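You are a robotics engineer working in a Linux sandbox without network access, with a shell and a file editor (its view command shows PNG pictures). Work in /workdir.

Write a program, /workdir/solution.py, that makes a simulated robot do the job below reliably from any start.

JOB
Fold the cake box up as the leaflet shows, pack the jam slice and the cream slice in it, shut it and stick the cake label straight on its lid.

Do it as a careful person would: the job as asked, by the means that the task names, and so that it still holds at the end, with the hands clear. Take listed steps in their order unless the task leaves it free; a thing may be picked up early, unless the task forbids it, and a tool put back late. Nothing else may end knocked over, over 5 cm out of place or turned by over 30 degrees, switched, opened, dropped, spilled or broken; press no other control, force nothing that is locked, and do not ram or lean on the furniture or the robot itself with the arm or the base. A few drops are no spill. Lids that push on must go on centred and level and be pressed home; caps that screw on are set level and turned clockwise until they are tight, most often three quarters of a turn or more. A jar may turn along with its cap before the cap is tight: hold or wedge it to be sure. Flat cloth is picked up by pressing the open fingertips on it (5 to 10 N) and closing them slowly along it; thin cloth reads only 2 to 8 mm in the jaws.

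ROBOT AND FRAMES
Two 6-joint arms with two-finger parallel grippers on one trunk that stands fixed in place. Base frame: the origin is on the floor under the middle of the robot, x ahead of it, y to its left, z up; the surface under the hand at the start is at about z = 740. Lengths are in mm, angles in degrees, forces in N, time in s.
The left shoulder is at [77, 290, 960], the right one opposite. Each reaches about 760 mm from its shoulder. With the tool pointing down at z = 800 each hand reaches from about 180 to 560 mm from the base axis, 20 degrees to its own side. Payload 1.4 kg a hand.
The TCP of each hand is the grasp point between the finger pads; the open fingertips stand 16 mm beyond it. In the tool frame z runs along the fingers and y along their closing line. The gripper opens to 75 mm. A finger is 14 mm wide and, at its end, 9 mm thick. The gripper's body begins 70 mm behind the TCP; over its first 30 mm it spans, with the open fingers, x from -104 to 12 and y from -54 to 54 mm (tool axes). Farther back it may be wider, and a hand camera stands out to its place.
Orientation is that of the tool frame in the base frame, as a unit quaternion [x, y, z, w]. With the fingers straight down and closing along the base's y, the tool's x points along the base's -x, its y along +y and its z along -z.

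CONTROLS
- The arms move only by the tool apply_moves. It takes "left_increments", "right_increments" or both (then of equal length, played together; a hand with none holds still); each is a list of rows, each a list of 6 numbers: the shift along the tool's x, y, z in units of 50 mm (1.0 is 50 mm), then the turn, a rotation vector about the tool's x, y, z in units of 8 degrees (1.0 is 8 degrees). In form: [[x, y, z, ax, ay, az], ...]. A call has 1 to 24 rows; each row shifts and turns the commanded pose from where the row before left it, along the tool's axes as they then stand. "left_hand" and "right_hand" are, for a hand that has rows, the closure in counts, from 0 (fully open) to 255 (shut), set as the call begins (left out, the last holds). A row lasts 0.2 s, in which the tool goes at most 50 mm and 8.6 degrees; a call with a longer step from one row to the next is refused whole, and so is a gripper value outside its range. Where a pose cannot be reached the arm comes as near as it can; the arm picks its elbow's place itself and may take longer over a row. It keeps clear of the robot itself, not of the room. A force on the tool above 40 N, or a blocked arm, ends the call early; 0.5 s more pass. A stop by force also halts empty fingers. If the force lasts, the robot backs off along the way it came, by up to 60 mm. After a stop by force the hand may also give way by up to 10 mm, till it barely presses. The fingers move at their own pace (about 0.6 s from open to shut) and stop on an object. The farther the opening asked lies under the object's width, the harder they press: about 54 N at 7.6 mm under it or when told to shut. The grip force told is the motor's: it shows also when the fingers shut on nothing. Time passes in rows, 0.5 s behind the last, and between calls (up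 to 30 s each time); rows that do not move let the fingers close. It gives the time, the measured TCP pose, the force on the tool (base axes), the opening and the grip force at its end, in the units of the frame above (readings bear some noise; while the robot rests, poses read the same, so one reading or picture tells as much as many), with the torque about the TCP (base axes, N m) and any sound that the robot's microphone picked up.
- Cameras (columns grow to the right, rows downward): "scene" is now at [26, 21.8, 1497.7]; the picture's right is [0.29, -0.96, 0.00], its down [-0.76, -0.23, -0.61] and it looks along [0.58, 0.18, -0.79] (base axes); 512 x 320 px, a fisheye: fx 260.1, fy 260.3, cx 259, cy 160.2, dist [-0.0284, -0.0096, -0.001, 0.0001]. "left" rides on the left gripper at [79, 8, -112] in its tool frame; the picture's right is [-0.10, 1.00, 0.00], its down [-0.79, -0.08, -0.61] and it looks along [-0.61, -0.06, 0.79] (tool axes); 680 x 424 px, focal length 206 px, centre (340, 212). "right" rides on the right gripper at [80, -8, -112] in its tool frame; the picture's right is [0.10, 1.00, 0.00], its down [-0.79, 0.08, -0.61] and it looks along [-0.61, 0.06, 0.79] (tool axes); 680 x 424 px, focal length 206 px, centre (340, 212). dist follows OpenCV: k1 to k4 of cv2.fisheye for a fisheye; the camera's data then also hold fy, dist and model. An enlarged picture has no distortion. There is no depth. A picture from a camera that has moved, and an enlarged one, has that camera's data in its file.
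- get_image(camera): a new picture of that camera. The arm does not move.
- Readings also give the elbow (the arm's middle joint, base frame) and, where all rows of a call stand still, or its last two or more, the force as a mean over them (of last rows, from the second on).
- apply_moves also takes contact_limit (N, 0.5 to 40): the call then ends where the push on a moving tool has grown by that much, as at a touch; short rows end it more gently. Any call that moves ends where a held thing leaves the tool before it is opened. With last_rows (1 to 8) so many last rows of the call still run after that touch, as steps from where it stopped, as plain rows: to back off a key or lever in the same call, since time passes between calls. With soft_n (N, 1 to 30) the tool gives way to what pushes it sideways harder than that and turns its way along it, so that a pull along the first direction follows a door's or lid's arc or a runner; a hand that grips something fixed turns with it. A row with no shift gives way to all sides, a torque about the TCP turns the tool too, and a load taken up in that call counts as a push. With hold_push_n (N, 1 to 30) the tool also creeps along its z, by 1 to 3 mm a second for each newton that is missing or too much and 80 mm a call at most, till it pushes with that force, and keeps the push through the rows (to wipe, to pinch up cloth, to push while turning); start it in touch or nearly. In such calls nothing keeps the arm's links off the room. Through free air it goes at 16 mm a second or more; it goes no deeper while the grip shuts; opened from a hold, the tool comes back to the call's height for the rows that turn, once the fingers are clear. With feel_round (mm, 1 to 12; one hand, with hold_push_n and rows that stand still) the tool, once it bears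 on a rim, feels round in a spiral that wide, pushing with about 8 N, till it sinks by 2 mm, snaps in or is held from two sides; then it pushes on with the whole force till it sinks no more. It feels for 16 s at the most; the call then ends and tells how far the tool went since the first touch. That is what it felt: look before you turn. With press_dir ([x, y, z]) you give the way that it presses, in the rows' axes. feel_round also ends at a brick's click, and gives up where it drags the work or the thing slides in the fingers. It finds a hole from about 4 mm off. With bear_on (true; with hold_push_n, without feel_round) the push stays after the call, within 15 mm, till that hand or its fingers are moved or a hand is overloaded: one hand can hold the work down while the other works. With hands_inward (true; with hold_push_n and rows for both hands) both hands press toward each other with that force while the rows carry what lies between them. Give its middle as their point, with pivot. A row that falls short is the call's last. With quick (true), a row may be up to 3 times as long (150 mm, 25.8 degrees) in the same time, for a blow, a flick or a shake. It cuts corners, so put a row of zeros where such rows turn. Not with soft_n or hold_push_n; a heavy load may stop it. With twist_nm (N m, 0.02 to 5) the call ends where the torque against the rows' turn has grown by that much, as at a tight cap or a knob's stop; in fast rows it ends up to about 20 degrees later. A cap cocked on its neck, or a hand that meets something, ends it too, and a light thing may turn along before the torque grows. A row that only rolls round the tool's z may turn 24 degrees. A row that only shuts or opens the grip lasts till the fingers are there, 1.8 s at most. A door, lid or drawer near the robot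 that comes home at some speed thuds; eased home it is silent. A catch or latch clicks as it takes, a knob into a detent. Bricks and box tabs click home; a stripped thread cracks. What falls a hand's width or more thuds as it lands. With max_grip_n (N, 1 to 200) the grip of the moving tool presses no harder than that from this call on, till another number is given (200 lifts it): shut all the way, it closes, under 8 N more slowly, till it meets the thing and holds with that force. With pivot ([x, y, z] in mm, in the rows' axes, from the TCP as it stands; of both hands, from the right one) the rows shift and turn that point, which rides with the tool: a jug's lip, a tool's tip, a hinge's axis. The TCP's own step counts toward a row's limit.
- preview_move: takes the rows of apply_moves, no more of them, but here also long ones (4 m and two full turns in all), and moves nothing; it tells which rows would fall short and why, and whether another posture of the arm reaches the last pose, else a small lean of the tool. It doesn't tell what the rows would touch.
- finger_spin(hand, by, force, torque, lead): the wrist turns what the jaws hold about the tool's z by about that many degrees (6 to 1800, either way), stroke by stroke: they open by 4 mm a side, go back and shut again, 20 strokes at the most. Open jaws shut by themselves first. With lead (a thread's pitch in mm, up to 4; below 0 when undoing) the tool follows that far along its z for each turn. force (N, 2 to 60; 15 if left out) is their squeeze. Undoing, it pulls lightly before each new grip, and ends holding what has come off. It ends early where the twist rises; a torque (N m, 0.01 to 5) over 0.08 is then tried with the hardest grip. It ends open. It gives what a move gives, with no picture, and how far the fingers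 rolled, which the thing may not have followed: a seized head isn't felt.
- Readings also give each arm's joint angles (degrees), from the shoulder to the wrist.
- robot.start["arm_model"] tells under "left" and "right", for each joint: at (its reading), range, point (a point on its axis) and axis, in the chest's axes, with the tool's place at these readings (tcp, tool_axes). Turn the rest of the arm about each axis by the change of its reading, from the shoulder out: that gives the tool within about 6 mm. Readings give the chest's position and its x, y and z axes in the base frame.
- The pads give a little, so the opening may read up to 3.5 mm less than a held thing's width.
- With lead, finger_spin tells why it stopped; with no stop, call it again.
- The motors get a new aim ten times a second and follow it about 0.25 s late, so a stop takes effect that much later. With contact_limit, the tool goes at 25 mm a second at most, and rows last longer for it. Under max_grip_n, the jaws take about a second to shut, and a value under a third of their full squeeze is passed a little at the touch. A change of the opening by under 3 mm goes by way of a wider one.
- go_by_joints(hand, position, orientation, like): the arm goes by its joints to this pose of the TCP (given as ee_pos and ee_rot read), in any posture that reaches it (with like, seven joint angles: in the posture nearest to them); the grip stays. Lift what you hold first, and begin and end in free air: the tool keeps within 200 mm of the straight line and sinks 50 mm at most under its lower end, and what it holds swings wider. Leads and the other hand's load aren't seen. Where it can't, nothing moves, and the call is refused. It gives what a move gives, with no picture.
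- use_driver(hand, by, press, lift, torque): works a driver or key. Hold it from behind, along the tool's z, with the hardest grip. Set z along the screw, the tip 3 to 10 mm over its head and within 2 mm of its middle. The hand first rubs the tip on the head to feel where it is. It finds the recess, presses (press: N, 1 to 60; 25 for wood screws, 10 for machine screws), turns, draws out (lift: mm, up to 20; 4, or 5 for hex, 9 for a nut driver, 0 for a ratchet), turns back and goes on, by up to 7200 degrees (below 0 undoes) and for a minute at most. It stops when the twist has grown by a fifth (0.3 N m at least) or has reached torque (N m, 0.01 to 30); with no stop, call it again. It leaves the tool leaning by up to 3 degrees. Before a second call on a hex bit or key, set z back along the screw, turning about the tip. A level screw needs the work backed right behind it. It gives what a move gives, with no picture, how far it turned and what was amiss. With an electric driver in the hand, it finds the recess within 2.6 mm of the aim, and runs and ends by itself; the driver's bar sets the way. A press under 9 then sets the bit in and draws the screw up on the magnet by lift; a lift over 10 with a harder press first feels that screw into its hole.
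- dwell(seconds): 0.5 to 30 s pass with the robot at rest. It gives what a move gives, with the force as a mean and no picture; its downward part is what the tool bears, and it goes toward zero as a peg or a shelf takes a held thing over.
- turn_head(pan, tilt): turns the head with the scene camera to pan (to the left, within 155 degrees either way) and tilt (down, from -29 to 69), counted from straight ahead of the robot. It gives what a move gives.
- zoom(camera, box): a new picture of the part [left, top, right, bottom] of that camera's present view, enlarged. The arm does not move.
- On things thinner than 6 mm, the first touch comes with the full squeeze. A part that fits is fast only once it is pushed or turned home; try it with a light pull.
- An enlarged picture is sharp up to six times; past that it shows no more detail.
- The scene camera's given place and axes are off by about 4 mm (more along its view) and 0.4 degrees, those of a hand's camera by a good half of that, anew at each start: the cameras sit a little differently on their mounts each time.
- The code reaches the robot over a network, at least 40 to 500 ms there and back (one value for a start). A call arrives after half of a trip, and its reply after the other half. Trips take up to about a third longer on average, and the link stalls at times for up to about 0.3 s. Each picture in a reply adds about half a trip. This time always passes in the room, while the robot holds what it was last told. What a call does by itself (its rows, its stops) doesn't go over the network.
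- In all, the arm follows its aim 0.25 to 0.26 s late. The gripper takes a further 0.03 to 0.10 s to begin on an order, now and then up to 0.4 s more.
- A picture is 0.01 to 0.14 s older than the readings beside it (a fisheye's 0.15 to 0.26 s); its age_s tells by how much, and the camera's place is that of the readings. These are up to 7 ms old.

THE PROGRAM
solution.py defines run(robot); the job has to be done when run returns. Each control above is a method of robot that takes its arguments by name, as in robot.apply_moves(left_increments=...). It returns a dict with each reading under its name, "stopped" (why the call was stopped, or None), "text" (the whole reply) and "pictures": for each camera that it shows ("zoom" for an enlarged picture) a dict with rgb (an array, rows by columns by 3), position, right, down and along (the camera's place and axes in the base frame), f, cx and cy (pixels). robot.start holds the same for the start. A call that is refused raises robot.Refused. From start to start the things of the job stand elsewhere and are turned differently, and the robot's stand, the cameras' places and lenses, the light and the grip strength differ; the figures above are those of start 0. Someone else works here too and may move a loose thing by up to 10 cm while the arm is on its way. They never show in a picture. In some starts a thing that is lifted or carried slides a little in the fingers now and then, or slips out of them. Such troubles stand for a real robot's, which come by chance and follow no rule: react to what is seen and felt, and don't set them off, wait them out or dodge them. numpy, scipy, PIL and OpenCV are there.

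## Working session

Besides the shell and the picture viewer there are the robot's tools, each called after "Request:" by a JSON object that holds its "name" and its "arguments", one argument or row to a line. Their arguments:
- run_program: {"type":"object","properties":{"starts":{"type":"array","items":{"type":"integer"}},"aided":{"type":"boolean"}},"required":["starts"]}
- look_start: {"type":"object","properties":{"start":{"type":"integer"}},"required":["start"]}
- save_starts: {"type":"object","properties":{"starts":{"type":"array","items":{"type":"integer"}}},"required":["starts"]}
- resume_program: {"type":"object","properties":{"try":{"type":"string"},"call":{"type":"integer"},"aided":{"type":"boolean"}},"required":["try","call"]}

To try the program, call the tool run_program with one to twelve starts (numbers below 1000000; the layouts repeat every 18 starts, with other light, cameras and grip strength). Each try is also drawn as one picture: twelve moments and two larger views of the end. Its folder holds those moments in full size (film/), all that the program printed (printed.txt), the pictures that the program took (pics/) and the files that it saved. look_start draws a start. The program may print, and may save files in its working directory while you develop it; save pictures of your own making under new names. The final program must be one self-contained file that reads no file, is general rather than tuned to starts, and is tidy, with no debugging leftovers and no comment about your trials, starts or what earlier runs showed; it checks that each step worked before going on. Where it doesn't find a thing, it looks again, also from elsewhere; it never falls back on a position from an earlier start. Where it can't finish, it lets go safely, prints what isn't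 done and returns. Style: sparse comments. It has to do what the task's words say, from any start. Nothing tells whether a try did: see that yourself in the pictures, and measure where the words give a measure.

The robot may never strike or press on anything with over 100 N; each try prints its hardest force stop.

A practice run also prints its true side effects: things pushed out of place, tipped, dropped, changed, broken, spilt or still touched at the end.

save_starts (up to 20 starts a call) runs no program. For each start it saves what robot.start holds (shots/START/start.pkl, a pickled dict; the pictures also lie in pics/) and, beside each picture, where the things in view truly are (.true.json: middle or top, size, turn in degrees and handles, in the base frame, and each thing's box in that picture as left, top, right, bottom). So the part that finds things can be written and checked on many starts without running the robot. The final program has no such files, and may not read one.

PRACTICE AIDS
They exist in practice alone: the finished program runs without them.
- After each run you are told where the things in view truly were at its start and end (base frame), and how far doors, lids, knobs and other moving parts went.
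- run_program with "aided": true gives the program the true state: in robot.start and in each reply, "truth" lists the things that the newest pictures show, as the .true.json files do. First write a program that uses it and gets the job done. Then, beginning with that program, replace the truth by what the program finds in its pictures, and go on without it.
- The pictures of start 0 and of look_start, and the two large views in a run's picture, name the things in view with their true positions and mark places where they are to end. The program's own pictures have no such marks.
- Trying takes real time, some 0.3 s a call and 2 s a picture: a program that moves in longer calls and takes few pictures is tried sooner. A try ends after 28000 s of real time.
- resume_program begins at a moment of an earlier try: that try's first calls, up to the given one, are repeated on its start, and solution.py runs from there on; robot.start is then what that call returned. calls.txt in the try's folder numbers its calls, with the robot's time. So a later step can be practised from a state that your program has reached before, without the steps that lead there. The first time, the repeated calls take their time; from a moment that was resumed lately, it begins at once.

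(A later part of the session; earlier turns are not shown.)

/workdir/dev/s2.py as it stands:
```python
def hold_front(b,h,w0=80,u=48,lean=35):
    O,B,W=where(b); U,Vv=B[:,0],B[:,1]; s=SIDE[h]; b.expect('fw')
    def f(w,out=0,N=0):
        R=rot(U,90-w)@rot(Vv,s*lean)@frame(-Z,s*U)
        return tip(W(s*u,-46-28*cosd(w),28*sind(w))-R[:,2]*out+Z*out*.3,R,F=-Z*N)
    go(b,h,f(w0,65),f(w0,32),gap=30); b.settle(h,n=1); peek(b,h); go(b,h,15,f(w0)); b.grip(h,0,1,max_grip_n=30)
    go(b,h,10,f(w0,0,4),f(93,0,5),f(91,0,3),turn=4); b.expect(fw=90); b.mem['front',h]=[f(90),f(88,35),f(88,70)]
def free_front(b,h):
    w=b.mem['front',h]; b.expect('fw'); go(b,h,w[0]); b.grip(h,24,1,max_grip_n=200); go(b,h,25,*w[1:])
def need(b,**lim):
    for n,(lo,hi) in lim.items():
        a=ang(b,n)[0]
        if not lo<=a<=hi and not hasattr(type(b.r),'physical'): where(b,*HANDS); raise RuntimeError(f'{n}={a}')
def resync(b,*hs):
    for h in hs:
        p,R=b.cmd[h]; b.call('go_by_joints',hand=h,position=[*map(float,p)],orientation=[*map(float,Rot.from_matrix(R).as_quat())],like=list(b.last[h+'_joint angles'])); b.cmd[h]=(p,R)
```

```bash
cd /workdir && ls && ls dev && wc -l dev/*.py && cat b.sh && cat dev/lib2.py
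```

```text
__pycache__
b.sh
dev
mk.sh
mont.py
pics
res.sh
runs
shots
solution.py
start0
v.sh
cal.py
cal1.py
cal2.py
cal3.py
cal4.py
cal5.py
cal6.py
cal7.py
cal8.py
calD.pkl
calE.pkl
card.py
coll1.py
coll2.py
coll3.py
coll4.py
coll5.py
collD.pkl
collM.pkl
collS.pkl
collx.npy
deck1.py
e1.py
e10.py
e11.py
e12.py
e13.py
e14.py
e15.py
e16.py
e17.py
e18.py
e19.py
e2.py
e20.py
e21.py
e22.py
e23.py
e24.py
e25.py
e26.py
e27.py
e28.py
e29.py
e3.py
e30.py
e31.py
e32.py
e33.py
e34.py
e35.py
e36.py
e37.py
e38.py
e39.py
e4.py
e40.py
e41.py
e42.py
e5.py
e6.py
e7.py
e8.py
e9.py
fake.py
fake2.py
fr.py
geo.py
geo2.py
ha.py
hl.py
hs.py
kin.py
kp.py
kp2.py
label0.py
lay.py
lib0.py
lib1.py
lib2.py
lid.py
m1.py
off.py
recal.pkl
recal.py
rect.py
s1.py
s1_old.py
s2.py
s3.py
sup.py
t_hold.py
vis.py
vis0.py
x0.py
x1.py
x2.py
x3.py
x4.py
    34 dev/cal.py
    27 dev/cal1.py
    27 dev/cal2.py
    46 dev/cal3.py
    79 dev/cal4.py
    21 dev/cal5.py
    56 dev/cal6.py
    17 dev/cal7.py
    30 dev/cal8.py
    26 dev/card.py
    18 dev/coll1.py
    54 dev/coll2.py
    27 dev/coll3.py
    33 dev/coll4.py
    13 dev/coll5.py
    25 dev/deck1.py
    24 dev/e1.py
    24 dev/e10.py
     7 dev/e11.py
     7 dev/e12.py
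    12 dev/e13.py
    18 dev/e14.py
    20 dev/e15.py
    17 dev/e16.py
    23 dev/e17.py
     4 dev/e18.py
    12 dev/e19.py
    20 dev/e2.py
    11 dev/e20.py
    12 dev/e21.py
    15 dev/e22.py
    13 dev/e23.py
    32 dev/e24.py
    16 dev/e25.py
     4 dev/e26.py
    23 dev/e27.py
    26 dev/e28.py
    34 dev/e29.py
    14 dev/e3.py
    36 dev/e30.py
     3 dev/e31.py
    13 dev/e32.py
     4 dev/e33.py
     5 dev/e34.py
    15 dev/e35.py
    25 dev/e36.py
    18 dev/e37.py
    24 dev/e38.py
     7 dev/e39.py
     9 dev/e4.py
    14 dev/e40.py
    18 dev/e41.py
     5 dev/e42.py
    16 dev/e5.py
    17 dev/e6.py
    14 dev/e7.py
    17 dev/e8.py
    17 dev/e9.py
    90 dev/fake.py
   104 dev/fake2.py
   107 dev/fr.py
    16 dev/geo.py
    32 dev/geo2.py
     7 dev/ha.py
     8 dev/hl.py
     7 dev/hs.py
    14 dev/kin.py
    18 dev/kp.py
    11 dev/kp2.py
    18 dev/label0.py
    19 dev/lay.py
   100 dev/lib0.py
   138 dev/lib1.py
   168 dev/lib2.py
    14 dev/lid.py
    10 dev/m1.py
    14 dev/off.py
     8 dev/recal.py
    18 dev/rect.py
   132 dev/s1.py
   140 dev/s1_old.py
    16 dev/s2.py
    22 dev/s3.py
    20 dev/sup.py
    11 dev/t_hold.py
    78 dev/vis.py
    52 dev/vis0.py
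    22 dev/x0.py
    29 dev/x1.py
    40 dev/x2.py
    49 dev/x3.py
    34 dev/x4.py
  2764 total
#!/bin/bash
cd /workdir; ./mk.sh dev/lib2.py dev/card.py dev/vis.py dev/cal4.py dev/s1.py dev/s2.py dev/s3.py dev/fr.py ${1:-dev/m1.py}
import numpy as np, cv2, time, pickle, re
from scipy.spatial.transform import Rotation as Rot
np.set_printoptions(precision=1, suppress=True, linewidth=200)
RESUME=None
HANDS=('left','right')
def V(*a): return np.array(a,float)
def norm(v): return float(np.sqrt(np.dot(v,v)))
def unit(v):
    v=np.asarray(v,float); return v/norm(v)
def cross(a,b): return np.array([a[1]*b[2]-a[2]*b[1],a[2]*b[0]-a[0]*b[2],a[0]*b[1]-a[1]*b[0]])
def expm(w): return cv2.Rodrigues(np.radians(np.asarray(w,float)))[0]
def logm(R): return np.degrees(Rot.from_matrix(R).as_rotvec())
def rot(axis,deg): return expm(unit(axis)*deg)
def sind(a): return np.sin(np.radians(a))
def cosd(a): return np.cos(np.radians(a))
X,Y,Z=np.eye(3)
DOWN=np.diag([-1.,1,-1])
def frame(z,x):
    z=unit(z); x=unit(np.asarray(x,float)-z*np.dot(x,z)); return np.column_stack([x,cross(z,x),z])
def tip(p,R,off=(0,0,16),F=None): return (np.asarray(p,float)-R@V(*off),R,F,off)
JP=V([60,300,919],[80,300,960],[80,300,1224],[325,300,1284],[364.5,300,1210],[325,300,1174.7])
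JA=V([0,0,-1],[0,1,0],[0,1,0],[0,1,0],[1,0,0],[0,0,1])
Q0=V(0,0,90,90,90,0); QLO=V(-148,-88,2,-88,2,-118); QHI=V(173,118,175,88,178,118)
KP=V(80,80,80,10,10,10)
def fk(h,q):
    m=V(1,1 if h=='left' else -1,1); pts=np.vstack([JP,(281,300,1043.7)])*m; ax=JA*(m if h=='left' else -m); R=DOWN
    for j in range(6):
        Q=expm(ax[j]*(q[j]-Q0[j])); o=pts[j].copy()
        pts[j:]=(pts[j:]-o)@Q.T+o; ax[j:]=ax[j:]@Q.T; R=Q@R
    p=pts[6]
    return p,R,np.vstack([np.cross(ax,p-pts[:6]).T,ax.T]),pts[:6]
def ik(h,p,R,q=None):
    """joint angles for a pose, whatever their stops, and by how far the arm is too short"""
    s=1 if h=='left' else -1; w=p+R@V(-44,0,-166.3)-(60,s*300,960); q1=np.degrees(np.arctan2(-s*w[1],w[0])); M=expm(Z*s*q1)@R@DOWN
    pitch=np.arctan2(M[0,2],M[2,2]); x=np.hypot(w[0],w[1])-20+74*np.sin(pitch); z=w[2]+74*np.cos(pitch); upper,fore=264,252.24
    bend=np.arccos(np.clip((x*x+z*z-upper**2-fore**2)/(2*upper*fore),-1,1)); q2=np.degrees(np.arctan2(x,z)-np.arctan2(fore*np.sin(bend),upper+fore*np.cos(bend))); q4=np.degrees(bend)+13.761
    return V(q1,q2,q4,np.degrees(pitch)-q2-q4+180,90-s*np.degrees(np.arcsin(np.clip(M[1,2],-1,1))),s*np.degrees(np.arctan2(M[1,0],M[1,1]))),max(np.hypot(x,z)-upper-fore,0)
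def slack(h,p,R,q=None):
    q,e=ik(h,p,R)
    return min((q-QLO).min(),(QHI-q).min(),q[2]-30)-e
MID=V(20,40,90,50,90,0); GAIN=1-V(7,0,2.5,7,3.5,0)/1000; PLAY=V(.16,0,0,.06,.04,.03); HOME=V(0,45,85,50,90,0)
def arm_shift(h,error):
    """the joints' zero errors turn the tool but hardly move it at HOME; the shoulders sag a little"""
    s=1 if h=='left' else -1; Q=expm((.41*s,-.22,0)); o=V(60,300*s,919)
    return o-Q@o+error[6:]+fk(h,HOME)[0]-fk(h,HOME+error[:6])[0],Q
def true_pose(h,q,error):
    t,Q=arm_shift(h,error); p,R=fk(h,MID+(q-MID)*GAIN+error[:6])[:2]
    return t+Q@p,Q@R
def on_deck(p,R):
    camera=p+R@V(79,0,-112)
    return camera[0]<194 and camera[2]<894
def joints(r,h): return np.delete(V(*r[h+'_joint angles']),2)
def proj(c,P):
    d=np.asarray(P,float)-c['position']; x,y,z=d@c['right'],d@c['down'],d@c['along']
    if c.get('model')=='fisheye':
        r=np.hypot(x,y)+1e-9; t=np.arctan2(r,z); k=c['dist']; td=t*(1+k[0]*t**2+k[1]*t**4+k[2]*t**6+k[3]*t**8)
        return np.stack([c['cx']+c['f']*td*x/r,c['cy']+c['fy']*td*y/r],-1)
    return np.stack([c['cx']+c['f']*x/z,c['cy']+c['f']*y/z],-1)
STD=('clock','left_','right_','chest','head pan','left joints','right joints')
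class Bot:
    strict=True
    def __init__(s,robot):
        s.r=robot; s.last=s.reply=robot.start; s.n=0; s.log={}; s.mem={}; s.hist=[]; s.marks=[]
        s.off={h:np.zeros(9) for h in HANDS}
        s.cmd={h:s.read(h) for h in HANDS}; s.aim=dict(s.cmd)
        if RESUME:
            s.n,s.log=RESUME[0],pickle.loads(bytes.fromhex(RESUME[1])); s.cmd,s.aim,s.off,s.mem=pickle.loads(s.log[s.n])
    def call(s,name,**kw):
        r=getattr(s.r,name)(**kw); s.n+=1
        if 'left_ee_pos' in r: s.last=r
        s.reply=r
        ex=[l for l in r['text'].split('\n') if not l.startswith(STD) and l!='taken' and 'times; it has' not in l]
        if 'commanded pose is now the measured' in r['text']: s.cmd={h:s.read(h) for h in HANDS}
        elif 'out of reach' in r['text']: s.cmd.update({h:s.read(h) for h in HANDS if h+'_increments' in kw})
        ex=[l[:200] for l in ex if not l.startswith('stops so far')]
        if ex: print(f'  [{s.n}]',ex)
        s.hist.append((s.n,name,kw,dict(s.cmd),{k:v for k,v in r.items() if k not in('pictures',)},{k:{a:b for a,b in v.items() if a!='rgb'} for k,v in r.get('pictures',{}).items()}))
        s.save()
        return r
    def dump(s):
        pickle.dump(s.hist,open('hist.pkl','wb')); pickle.dump((s.marks,s.off,s.mem),open('marks.pkl','wb')); pickle.dump(s.log,open('state.pkl','wb'))
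    def save(s):
        s.log[s.n]=pickle.dumps((s.cmd,s.aim,s.off,{k:v for k,v in s.mem.items() if k!='head'}))
    def read(s,h):
        return np.array(s.last[h+'_ee_pos']),Rot.from_quat(s.last[h+'_ee_rot']).as_matrix()
    def q(s,h): return joints(s.last,h)
    def command(s,h,p,R,F=None,off=(0,0,16)):
        """what to ask for so that the tool truly gets to p, R and pushes there with the force F"""
        t,Q=arm_shift(h,s.off[h]); q=ik(h,Q.T@(p-t),Q.T@R)[0]; q=MID+(q-s.off[h][:6]-MID)/GAIN
        if F is not None: q=q+np.degrees(fk(h,q)[2].T@np.r_[F,cross(R@V(*off),F)]/1000/KP)
        return fk(h,q)[:2]
    def angles_now(s,h):
        q=ik(h,*s.read(h))[0]
        return q-PLAY*np.tanh((ik(h,*s.cmd[h])[0]-q)/.3)
    def within_reach(s,h,p,R,F=None,off=(0,0,16)):
        """leans the tool toward the shoulder where the wrist would meet its stop"""
        point=p+R@V(*off); axis=cross((point-JP[0]*(1,1 if h=='left' else -1,1))*(1,1,0),Z)
        for lean in range(0,26,2):
            w=tip(point,rot(axis,lean)@R,off,F); q,e=ik(h,*w[:2],s.q(h))
            if q[3]-s.off[h][3]<83 and q[2]>28: break
        else: return p,R,F,off
        for _ in range(6):
            if on_deck(*w[:2]): w=tip(point,rot(Y,2)@w[1],off,F); lean+=2
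        if lean and hasattr(type(s.r),'physical'): s.r.warn({h+' LEAN':(-lean,)})
        return w
    def pose(s,h): return true_pose(h,s.angles_now(h),s.off[h])
    def at(s,h,off=(0,0,16)):
        p,R=s.pose(h); return p+R@V(*off)
    def path(s,left=None,right=None,step=48,turn=8.5,hold=0,raw=False,**kw):
        """way points per hand; a bare number among them sets the length of the rows from there on"""
        T={}; pace={}
        for h,way in zip(HANDS,(left,right)):
            for w in way or ():
                if np.isscalar(w): pace[len(T.get(h,()))]=w
                else: T.setdefault(h,[]).append(w)
        if not raw:
            T={h:[s.within_reach(h,*w) for w in t] for h,t in T.items()}
            if hasattr(type(s.r),'physical'): s.r.physical(s.aim,T,kw)
            for h,t in T.items(): s.aim[h]=t[-1]
            T={h:[s.command(h,*w) for w in t] for h,t in T.items()}
        poses={h:[s.cmd[h]] for h in T}
        for k in range(max(map(len,T.values()))):
            step=pace.get(k,step); legs={h:(*poses[h][-1],*t[min(k,len(t)-1)]) for h,t in T.items()}
            n=int(max(max(norm(p-p0)/step,norm(logm(R0.T@R))/turn) for p0,R0,p,R in legs.values()))+1
            for h,(p0,R0,p,R) in legs.items(): poses[h]+=[(p0+(p-p0)*i/n,R0@expm(logm(R0.T@R)*i/n)) for i in range(1,n+1)]
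        poses={h:t+t[-1:]*hold for h,t in poses.items()}; N=len(poses[h])-1
        for i in range(0,N,24):
            part={h:t[i:i+25] for h,t in poses.items()}; s.cmd.update({h:t[-1] for h,t in part.items()}); before=dict(s.cmd)
            r=s.call('apply_moves',**{h+'_increments':[[*map(float,R0.T@(p-p0)/50),*map(float,logm(R0.T@R)/8)] for (p0,R0),(p,R) in zip(t,t[1:])] for h,t in part.items()},**kw)
            if 'left the tool' in r['text']:
                done=i+int(re.search(r'row (\d+)',r['text'])[1])
                return s.path(**{h:poses[h][min(done,N):] if h in T else [before[h]] for h in HANDS},raw=True,**kw)
            if r['stopped'] or 'out of reach' in r['text']: raise RuntimeError('cut short')
        return s.last
    def move(s,left=None,right=None,**kw):
        return s.path(None if left is None else [left],None if right is None else [right],**kw)
    def still(s,hands,n=1,**kw):
        return s.call('apply_moves',**{h+'_increments':[[0.]*6]*n for h in hands},**kw)
    def grip(s,h,gap,n=1,**kw):
        return s.still([h],n,**{h+'_hand':int(round(np.clip(255*(1-gap/75),0,255)))},**kw)
    def settle(s,*hands,n=2,tol=.7):
        for _ in range(n):
            T={}
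            for h in hands:
                p,R=s.pose(h); dp=s.aim[h][0]-p; w=logm(s.aim[h][1]@R.T)
                if norm(dp)>tol or norm(w)>tol: T[h]=(s.cmd[h][0]+dp,expm(w)@s.cmd[h][1])
            if not T: break
            s.move(**T,raw=True)
    def expect(s,*touch,**A): s.mem.setdefault('A',{}).update(A); s.mem['touch']=touch
    def local(s,p): return s.mem['B'].T@(p-s.mem['O']) if 'O' in s.mem else p
    def show(s,tag='',hands=HANDS,off=(0,0,16)):
        for h in hands:
            p,R=s.read(h); pc,Rc=s.cmd[h]; B=s.mem.get('B',np.eye(3)); Rt=B.T@s.pose(h)[1]
            print(f'[{s.n}]',tag,h[0],s.local(s.at(h,off)),'lean',np.degrees(np.arctan2(-Rt[:2,2],-Rt[2,2])),'err',B.T@(p-pc),B.T@logm(R@Rc.T),'F',B.T@V(*s.last[h+'_force']),'q',np.round(s.q(h)).astype(int),'gap',s.last[h+'_finger_gap'],s.last[h+'_gripper_force'])
    def pic(s,cam): return s.call('get_image',camera=cam)['pictures'][cam]
    def zoom(s,cam,c,P,half):
        u,v=proj(c,P); H,W=c['rgb'].shape[:2]
        u=np.clip(u,half,W-half); v=np.clip(v,half,H-half)
        return s.call('zoom',camera=cam,box=[int(u-half),int(v-half),int(u+half),int(v+half)])['pictures']['zoom']
    def truth(s):
        return {t['name'].replace('cake box ',''):t for t in s.reply.get('truth',[])}
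    def angles(s,tag=''):
        T=s.truth(); b=T.get('cake box',{})
        print(f'[{s.n}]',tag,b.get('centre'),b.get('yaw'),b.get('tilt'),{''.join(w[0] for w in n.split()):int(t['now']) for n,t in sorted(T.items()) if 'now' in t})
def run(robot):
    b=Bot(robot)
    try: main(b)
    finally: b.dump()
```

```bash
cd /workdir && cat dev/card.py dev/s1.py
```

```text
def mirror(half): return half+[(-u,v) for u,v in half[::-1]]
def panel_table():
    notch=[(10.5*sind(a),-98+10.5*cosd(a)) for a in(0,45,90)]
    corner=[(51.3+22*cosd(a),212.1+22*sind(a)) for a in(0,30,60,90)]
    ear=[(83.3,48.6),(121,48.6),(125.2,53),(125.2,81),(100,95.5),(83.3,97)]
    wing=[(77.3,100.5),(84,101.6),(90.7,104.1),(100.7,111.6),(121.4,138.3),(121.4,167.8),(77.3,182.6)]
    T={'base':(None,None,None,mirror([(85.6,-46),(85.6,46)])),
       'fw':('base',(0,-46),(0,-1),mirror(notch+[(83.3,-98),(83.3,-46)])),
       'bw':('base',(0,46),(0,1),mirror([(83.3,46),(83.3,98)])),
       'l':('bw',(0,98),(0,1),mirror([(77.3,98),(77.3,187.6)])),
       'tf':('l',(0,187.6),(0,1),mirror([(73.3,187.6)]+corner))}
    for n,s in(('r',1),('l',-1)):
        for name,parent,u,poly in(('fe','fw',83.3,[(u,-v) for u,v in ear]),('be','bw',83.3,ear),('lw','l',77.3,wing),
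                ('ow','base',85.6,[(85.6,-47),(137.9,-47),(137.9,47),(85.6,47)]),
                ('wt',n+'ow',137.9,[(137.9,-44.2),(142.6,-44),(142.6,44),(137.9,44.2)]),
                ('iw',n+'wt',142.6,[(142.6,-44),(193.3,-41.2),(193.3,41.2),(142.6,44)])):
            T[n+name]=(parent,(s*u,0),(s,0),[(s*a,c) for a,c in poly])
    return T
PANELS=panel_table()
def fold(A):
    """turn and shift of every panel in the box's frame, for the hinge angles A"""
    F={}
    for name,(parent,at,out,_) in PANELS.items():
        if parent is None: F[name]=(np.eye(3),Z*.75); continue
        R,t=F[parent]; Q=expm(V(out[1],-out[0],0)*A.get(name,0)); h=V(*at,0); F[name]=(R@Q,t+R@(h-Q@h))
    return F
import sys
SIDE={'right':1,'left':-1}; OTHER={'left':'right','right':'left'}
def where(b,*away):
    if away: aside(b,*away)
    scene(b,b.mem['O']+b.mem['B']@V(0,55,20),66); b.marks.append((b.n,sys._getframe(1).f_code.co_name,dict(b.mem.get('A',{})),b.mem['O'],b.mem['B']))
    t=b.truth()['cake box']; O=world(b,V(*t['centre'][:2],740)); B=b.mem['d'][1]@rot(Z,t['yaw']); b.mem.update(O=O,B=B)
    return O,B,lambda u,v,z:O+B@V(u,v,z)
def world(b,P): O0,D,Ot=b.mem['d']; return O0+D@(P-Ot)
def peek(b,h): b.pic(h); b.marks.append((b.n,'peek '+h+' '+sys._getframe(1).f_code.co_name,dict(b.mem.get('A',{})),b.mem['O'],b.mem['B']))
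def ang(b,*names):
    T={''.join(w[0] for w in n.split()):t['now'] for n,t in b.truth().items() if 'now' in t}
    K=b.mem.setdefault('ang',{}); K.update(T)
    return [K.get(n,0)+(0 if n in T else .001) for n in names]
def load(b,h,I=(0,0,16)):
    q=ik(h,*b.read(h),b.q(h))[0]; qc=ik(h,*b.cmd[h],q)[0]; p,R,J,_=fk(h,q); w=np.linalg.solve(J.T,KP*np.radians(qc-q)*1000)
    return w[:3],w[3:]-cross(R@V(*I),w[:3])
def st(b,t,h,I,*names):
    c=b.truth().get('cake box',{}); print(b.n,int(b.last['clock']),t,*[f'{n}={a:.0f}'+'?'*(abs(a*10-round(a*10))>.005) for n,a in zip(names,ang(b,*names))],'|',*[int(x) for x in c.get('centre',())[:2]],c.get('yaw'),c.get('tilt') or '',np.round(b.local(b.at(h,I))).astype(int),np.round(b.mem['B'].T@load(b,h,I)[0]).astype(int))
def cnt(gap): return int(round(255*(1-gap/75)))
def go(b,h,*way,gap=None,**kw):
    if gap is not None: kw[h+'_hand']=cnt(gap)
    return b.path(**{h:way},**kw)
def park(b,*hs): b.move(**{h:(V(260,-SIDE[h]*300,930),DOWN) for h in hs})
def pin(b,h,P,R,N,I):
    go(b,h,tip(P+Z*70,R,I),35,tip(P+Z*6,R,I),gap=0); b.settle(h,n=1); peek(b,h)
    go(b,h,15,tip(P,R,I,-Z*4),tip(P,R,I,-Z*N)); b.mem['pin',h]=(P,R,I)
def unpin(b,h,up=80):
    P,R,I=b.mem['pin',h]; go(b,h,25,tip(P,R,I,-Z*3),tip(P+Z*8,R,I),45,tip(P+Z*up,R,I))
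def arcfn(H,o,cam):
    R0=frame(-Z,cam); ax=cross(Z,o); I=(0,-8*np.sign(R0[:,1]@o),16)
    def f(a,r,dz=0,lean=-3,P=0,N=0,F=0):
        d=o*cosd(a)+Z*sind(a); n=Z*cosd(a)-o*sind(a)
        return tip(H+d*r+Z*dz,rot(ax,lean)@R0,I,-d*P-Z*N+n*F)
    f.I=I
    return f
def lift(b,h,f,L,top=45,P=5):
    go(b,h,f(0,L+8,65),35,f(0,L+8,5),gap=0); b.settle(h); peek(b,h)
    go(b,h,8,f(0,L+8,0,-3,0,5),f(0,L,0,-3,3,5),*[f(0,L,0,-3,P+1,4)]*2,5,*[f(a,L,0,-3,P) for a in(6,12,20,30,45) if a<=top])
def sideflap(b,h,v=-18):
    O,B,W=where(b,*HANDS); k=1 if B[0,1]>0 else -1; B=B*(k,k,1); W=lambda *p:O+B@V(*p); U,Vv=B[:,0],B[:,1]; s=SIDE[h]; g=OTHER[h]; nm=['lr'[s*k>0]+n for n in('ow','wt','iw')]; b.expect(*nm)
    b.move(**{h:tip(W(s*215,v,110),frame(-Z,-Vv)),g:tip(W(s*20,v,110),rot(Vv,-s*30)@frame(-Z,-Vv))})
    pin(b,g,W(s*100,v,1.5),rot(Vv,-s*48)@frame(-Z,-Vv),11,(0,8*s,16))
    f=arcfn(W(s*138,v,0),s*U,-Vv); lift(b,h,f,55.3,top=20)
    for way in(((30,55,-3,0,3),(38,55,-3,0,1.5,0,.5),(40,52,0,30,0,0,.5),(42,47,0,52,0,0,.5)),((42,34,0,52,1),(44,18,0,52,1.5)),((60,19,0,52,-1,0,1.5),(80,22,0,50,-1.5,0,2.5)),
               ((100,25,0,46,-1.5,0,3),(120,27,0,42,-1.5,0,3)),((140,27,0,42,-1,0,4),(155,25,0,42,0,0,6))):
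        go(b,h,8,*[f(*p) for p in way]); st(b,way[-1][0],h,f.I,*nm)
    go(b,h,15,f(140,28,0,42),f(110,32,0,38),f(70,45,0,30),30,f(65,90,0,20)); b.expect(**{nm[1]:78,nm[2]:4}); unpin(b,g); st(b,'flap',h,f.I,*nm)
def wing(b,h,v=148,top=161,r=34):
    O,B,W=where(b,*HANDS); U,Vv=B[:,0],B[:,1]; s=SIDE[h]; g=OTHER[h]; nm=(h[0]+'lw','l'); b.expect(nm[0]); R=rot(Vv,-s*35)@rot(U,12)@frame(-Z,-Vv); f=arcfn(W(s*77.3,v,0),s*U,-Vv)
    b.move(**{h:f(0,52,70),g:tip(W(-s*5,v-25,80),R)})
    pin(b,g,W(s*4,v-25,1.5),R,12,(0,8*s,16)); lift(b,h,f,44.1,P=5)
    go(b,h,8,*[f(*p) for p in((60,44,-3,0,3,0,1),(75,44,-8,8,1,0,2),(95,r,0,20,1,0,2),(120,r,0,30,0,0,2),(145,r,0,33,0,0,3),(top-3,r,2,33,0,3))]); st(b,top,h,f.I,*nm)
    N=3
    for _ in range(4):
        e=b.at(h,f.I)[2]-O[2]-1.5-r*sind(top)
        if e<1: break
        N+=1+.3*e; go(b,h,8,f(top-3,r,2,33,0,N),hold=1); st(b,N,h,f.I,*nm)
    go(b,h,15,f(130,r,0,30),f(85,r+3,0,20),30,f(75,75,0,10)); b.expect(**{nm[0]:90}); unpin(b,g); st(b,'wing',h,f.I,*nm)
def front(b):
    O,B,W=where(b,*HANDS); U,Vv=B[:,0],B[:,1]; h='right'; nm=('fw','lfe','rfe'); f=arcfn(W(-22,-46,0),-Vv,-U); R=rot(U,-35)@frame(-Z,-U); b.expect('fw')
    b.move(left=tip(W(-22,40,100),R),right=f(0,60,90))
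    pin(b,'left',W(-22,22,1.5),R,16,(0,8,16)); lift(b,h,f,52,P=7); go(b,h,8,f(60,52,-3,0,4,0,1),f(75,52,-6,8,2,0,2)); st(b,75,h,f.I,*nm)
    go(b,h,15,f(50,56,0,10),f(35,62,0,10),30,f(50,100,0,10)); b.expect(fw=42); unpin(b,'left'); st(b,'front',h,f.I,*nm)
def front2(b,u=-32,a0=40):
    O,B,W=where(b,*HANDS); U,Vv=B[:,0],B[:,1]; h='right'; nm=('fw','lfe','rfe','bw','l'); f=arcfn(W(u,-46,0),-Vv,-U); R=rot(U,-9)@frame(-Z,-U); b.expect('fw')
    over=[tip(W(u-30,v,z),rot(Vv,-12)@R) for v,z in((120,170),(40,165))]; b.path(left=[*over,tip(W(u,14,105),R)],right=[f(a0-12,75,10,48)])
    pin(b,'left',W(u,24,1.5),R,16,(0,8,16)); st(b,'pin','left',(0,8,16),*nm)
    go(b,h,15,f(a0-12,52,0,48),8,f(a0,44,0,48,0,0,1),*[f(*p) for p in((65,41,0,48,0,0,3),(95,40,0,48,0,0,5),(120,40,0,48,0,0,6))]); st(b,120,h,f.I,*nm)
    go(b,h,8,*[f(*p) for p in((145,40,0,46,0,0,7),(170,40,6,44,0,8),(170,40,6,44,0,14))],hold=2); st(b,168,h,f.I,*nm)
    go(b,h,15,f(160,40,6,44,0,5),f(130,40,0,46),f(85,42,0,46),30,f(75,80,0,40)); b.expect(fw=88,lfe=-36,rfe=-36); unpin(b,'left',105); go(b,'left',*over[::-1]); st(b,'front',h,f.I,*nm)
def back(b):
    O,B,W=where(b,*HANDS); U,Vv=B[:,0],B[:,1]; nm=('fw','bw','l','tf','rbe'); h='left'; I=(0,0,16)
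    g=arcfn(W(-22,187.6,0),Vv,-U); R=lambda lean:rot(U,lean)@frame(-Z,-U); b.expect('tf')
    b.move(left=g(0,55,65),right=tip(W(-22,-10,85),R(20)))
    pin(b,'right',W(-22,138,1.5),R(35),16,(0,-8,16)); lift(b,h,g,46.4,P=7)
    go(b,h,8,*[g(*p) for p in((60,46,-2,0,4,0,1),(75,46,-6,8,2,0,3),(95,37,0,20,1,0,5),(110,35,0,30,0,0,6))]); st(b,110,h,g.I,*nm)
    go(b,h,12,g(80,38,0,25),g(45,44,0,25),25,g(40,80,5,25)); unpin(b,'right'); b.expect(tf=58)
    P0,R0,I0=W(-26,-16,1.5),R(33),(0,-8,16); pin(b,'right',P0,R0,18,I0); b.expect('tf','l')
    e=lambda a:Vv*cosd(a)+Z*sind(a)
    def z(be,th,ps,P=0,Ft=0,d=22): return tip(W(-22,46,.7)+52*e(be)+89.6*e(th)+d*e(ps),rot(U,ps-90)@rot(Vv,-15)@frame(-Z,-U),F=-P*e(th)+Ft*e(th+90))
    def both(way,step=18,**kw):
        T=[z(*p) for p in way]; b.path(left=[step,*T],right=[tip(P0,R0,I0,-Z*18-Vv*(t[2]@Vv)*.5) for t in T],turn=7,**kw); b.expect('tf','l',bw=min(way[-1][0],162),l=way[-1][1]-way[-1][0],tf=way[-1][2]-way[-1][1]); st(b,way[-1],h,I,*nm)
    go(b,h,z(0,0,58,d=62),gap=24); b.settle(h,n=1); peek(b,h); go(b,h,15,z(0,0,58)); b.grip(h,0,1,max_grip_n=35); st(b,'grip',h,I,*nm)
    for way in(((15,22,60,-2,1),(35,47,72,-2,1),(58,70,88,-2,1),(78,88,96,-1,1)),((65,65,82,-1,0),(45,35,55,0,-1),(35,12,36,2,-1)),((48,2,36,5),),((65,0,45,6),(90,8,55,7,-1),(112,22,66,8,-1)),((135,40,74,9,-1),(155,50,78,11,-1))): both(way)
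    both(((170,56,80,17,-1),),hold=2)
    both(((155,50,80,7),(135,40,84,4),(112,22,92,2),(95,4,100,2))); b.grip(h,30,1,max_grip_n=200); go(b,h,z(92,15,92,d=65)); b.expect(bw=88,l=-58,tf=50,lbe=-36,rbe=-36); unpin(b,'right'); st(b,'back',h,I,*nm)
def holder(b,h,u=30,v=-8,lean=24,N=11):
    O,B,W=where(b); U,Vv=B[:,0],B[:,1]; s=SIDE[h]; b.expect()
    pin(b,h,W(s*u,v,1.5),rot(Vv,s*lean)@rot(U,21)@frame(-Z,-Vv),N,(0,-8*s,16))
def clamp(b,h,u=141,z=24,gap=30,v=-8,N=3,lean=10):
    O,B,W=where(b); U,Vv=B[:,0],B[:,1]; s=SIDE[h]; R=rot(U,15)@frame(-Z,-Vv); P=W(s*u,v,z); b.expect(h[0]+'iw',h[0]+'ow',h[0]+'wt')
    go(b,h,tip(P+Z*65,R),tip(P+Z*36,R),gap=gap); b.settle(h,n=1); peek(b,h); go(b,h,15,tip(P,R))
    b.grip(h,0,1,max_grip_n=25); Q=rot(Vv,s*lean); go(b,h,tip(P-Z*z+Q@Z*z,Q@R,F=-Z*N)); b.mem['clamp',h]=(P,R,gap)
def unclamp(b,h):
    P,R,gap=b.mem['clamp',h]; b.expect(h[0]+'iw',h[0]+'ow',h[0]+'wt'); go(b,h,tip(P,R)); b.grip(h,gap,1,max_grip_n=200); go(b,h,tip(P+Z*70,R))
def ear(b,h,t,top=152,a0=-38):
    O,B,W=where(b); U,Vv=B[:,0],B[:,1]; s=SIDE[h]; nm=('fw',h[0]+'fe') if t<0 else('bw',h[0]+'be',h[0]+'lw','l'); I=(0,0,16)
    def e(a,up=0,yaw=None,r=33,z=26,N=0,lean=28):
        P=W(s*83.3,t*46,z+.7)+(s*U*cosd(a)-t*Vv*sind(a))*r
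        y=a if yaw is None else yaw; o=s*U*cosd(y)-t*Vv*sind(y); R=rot(cross(Z,o),lean if t>0 else -11)@frame(-Z,t*o)
        return tip(P-R[:,2]*up,R,F=-Z*N)
    k,gap=(dict(yaw=20,r=34),46) if t<0 else(dict(yaw=-10,lean=33,r=33),38); b.expect(**{nm[0]:92,nm[1]:a0})
    go(b,h,e(a0,up=65,**k),e(a0,up=32,**k),gap=gap); b.settle(h,n=1); peek(b,h); go(b,h,15,e(a0,**k)); b.expect(*nm[:2]); st(b,'at',h,I,*nm)
    if t<0: go(b,h,10,e(a0/2,yaw=20),e(20),gap=26)
    else: go(b,h,10,e(a0/2,yaw=-6),e(0),e(12),gap=20)
    b.grip(h,0,1,max_grip_n=8); st(b,'grip',h,I,*nm)
    go(b,h,12,*[e(a,N=1.5) for a in(45,90,120,top)]); st(b,top,h,I,*nm); go(b,h,15,e(120),e(88))
    b.grip(h,24,1,max_grip_n=200); b.expect(*nm[:2],**{nm[0]:90,nm[1]:82}); go(b,h,20,e(86,up=60)); peek(b,h); st(b,'ear',h,I,*nm)
def side(b,h,held=False,then=None):
    O,B,W=where(b); U,Vv=B[:,0],B[:,1]; s=SIDE[h]; nm=('fw','bw')+tuple(h[0]+n for n in('fe','be','ow','wt','iw'))
    def f(u,z,lean,gap,P=0,N=0): return tip(W(s*u,-4,z),rot(Vv,s*lean)@rot(U,22)@frame(-Z,-Vv),(0,-s*gap/2,16),-s*U*P-Z*N)
    I=(0,-s*37.5,16); b.expect(*nm[4:])
    def p(al,lean,up=0):
        Q=rot(Vv,-s*lean); return tip(W(s*(85.6+53*cosd(al)),-8,53*sind(al))+Q@Z*(24+up),Q@rot(U,15)@frame(-Z,-Vv))
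    if not held:
        go(b,h,p(0,-6,65),p(0,-6,36),gap=30); b.settle(h,n=1); peek(b,h); go(b,h,15,p(0,-6)); b.grip(h,0,1,max_grip_n=25)
    b.expect(*nm[2:]); go(b,h,12,p(0,0),p(20,5),p(40,10),p(58,12)); st(b,'pull',h,(0,0,16),*nm); go(b,h,15,p(40,12),p(25,12)); b.grip(h,30,1,max_grip_n=200)
    go(b,h,25,p(25,0,25),f(172,75,0,75)); go(b,h,25,f(170,50,0,75),gap=75); peek(b,h)
    if then: then(); O,B,W=where(b); U,Vv=B[:,0],B[:,1]; b.expect(*nm[2:])
    go(b,h,25,f(150,8,0,75)); st(b,'free',h,I,*nm)
    def a(al,P): return f(86.3+52.3*cosd(al),52.3*sind(al)-11,0,75,P,-1)
    go(b,h,7,a(22,0),a(22,4),a(40,4),a(58,3),a(75,2)); st(b,75,h,I,*nm)
    go(b,h,8,f(92,42,0,75,1),f(88,42,20,75),f(88,43,45,75)); st(b,'tilt',h,I,*nm)
    go(b,h,f(88,43,45,40),gap=40,hold=1); go(b,h,8,f(88,40,0,40,0,1),f(88,26,0,40,0,2),f(88,3,0,40,0,4),hold=1); st(b,'down',h,(0,-s*20,16),*nm); n0=b.n
    for gap in(28,18,11):
        go(b,h,4,f(87,3,0,gap,0,2),gap=gap,hold=2); st(b,gap,h,(0,-s*gap/2,16),*nm)
    for force in(5,8,3):
        if any('click' in e[4]['text'] for e in b.hist if e[0]>n0): break
        go(b,h,5,f(87,13,0,11),gap=11); b.grip(h,0,1,max_grip_n=force); st(b,'pinch',h,(0,-s*3,16),*nm); print('   gap',b.last[h+'_finger_gap'],b.last[h+'_gripper_force'])
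        go(b,h,4,f(86.5,3,0,6,0,8+force),hold=6); st(b,'slide',h,(0,-s*3,16),*nm); go(b,h,f(86.5,3,0,6,0,1))
    b.grip(h,18,1,max_grip_n=200); b.expect(*nm[2:],**{n:90 for n in nm[2:]}); go(b,h,20,f(92,40,0,18),40,f(92,90,0,18)); peek(b,h); st(b,'side',h,I,*nm)
def aside(b,*hs): b.move(**{h:(V(300,-SIDE[h]*285,925),DOWN) for h in hs})
```

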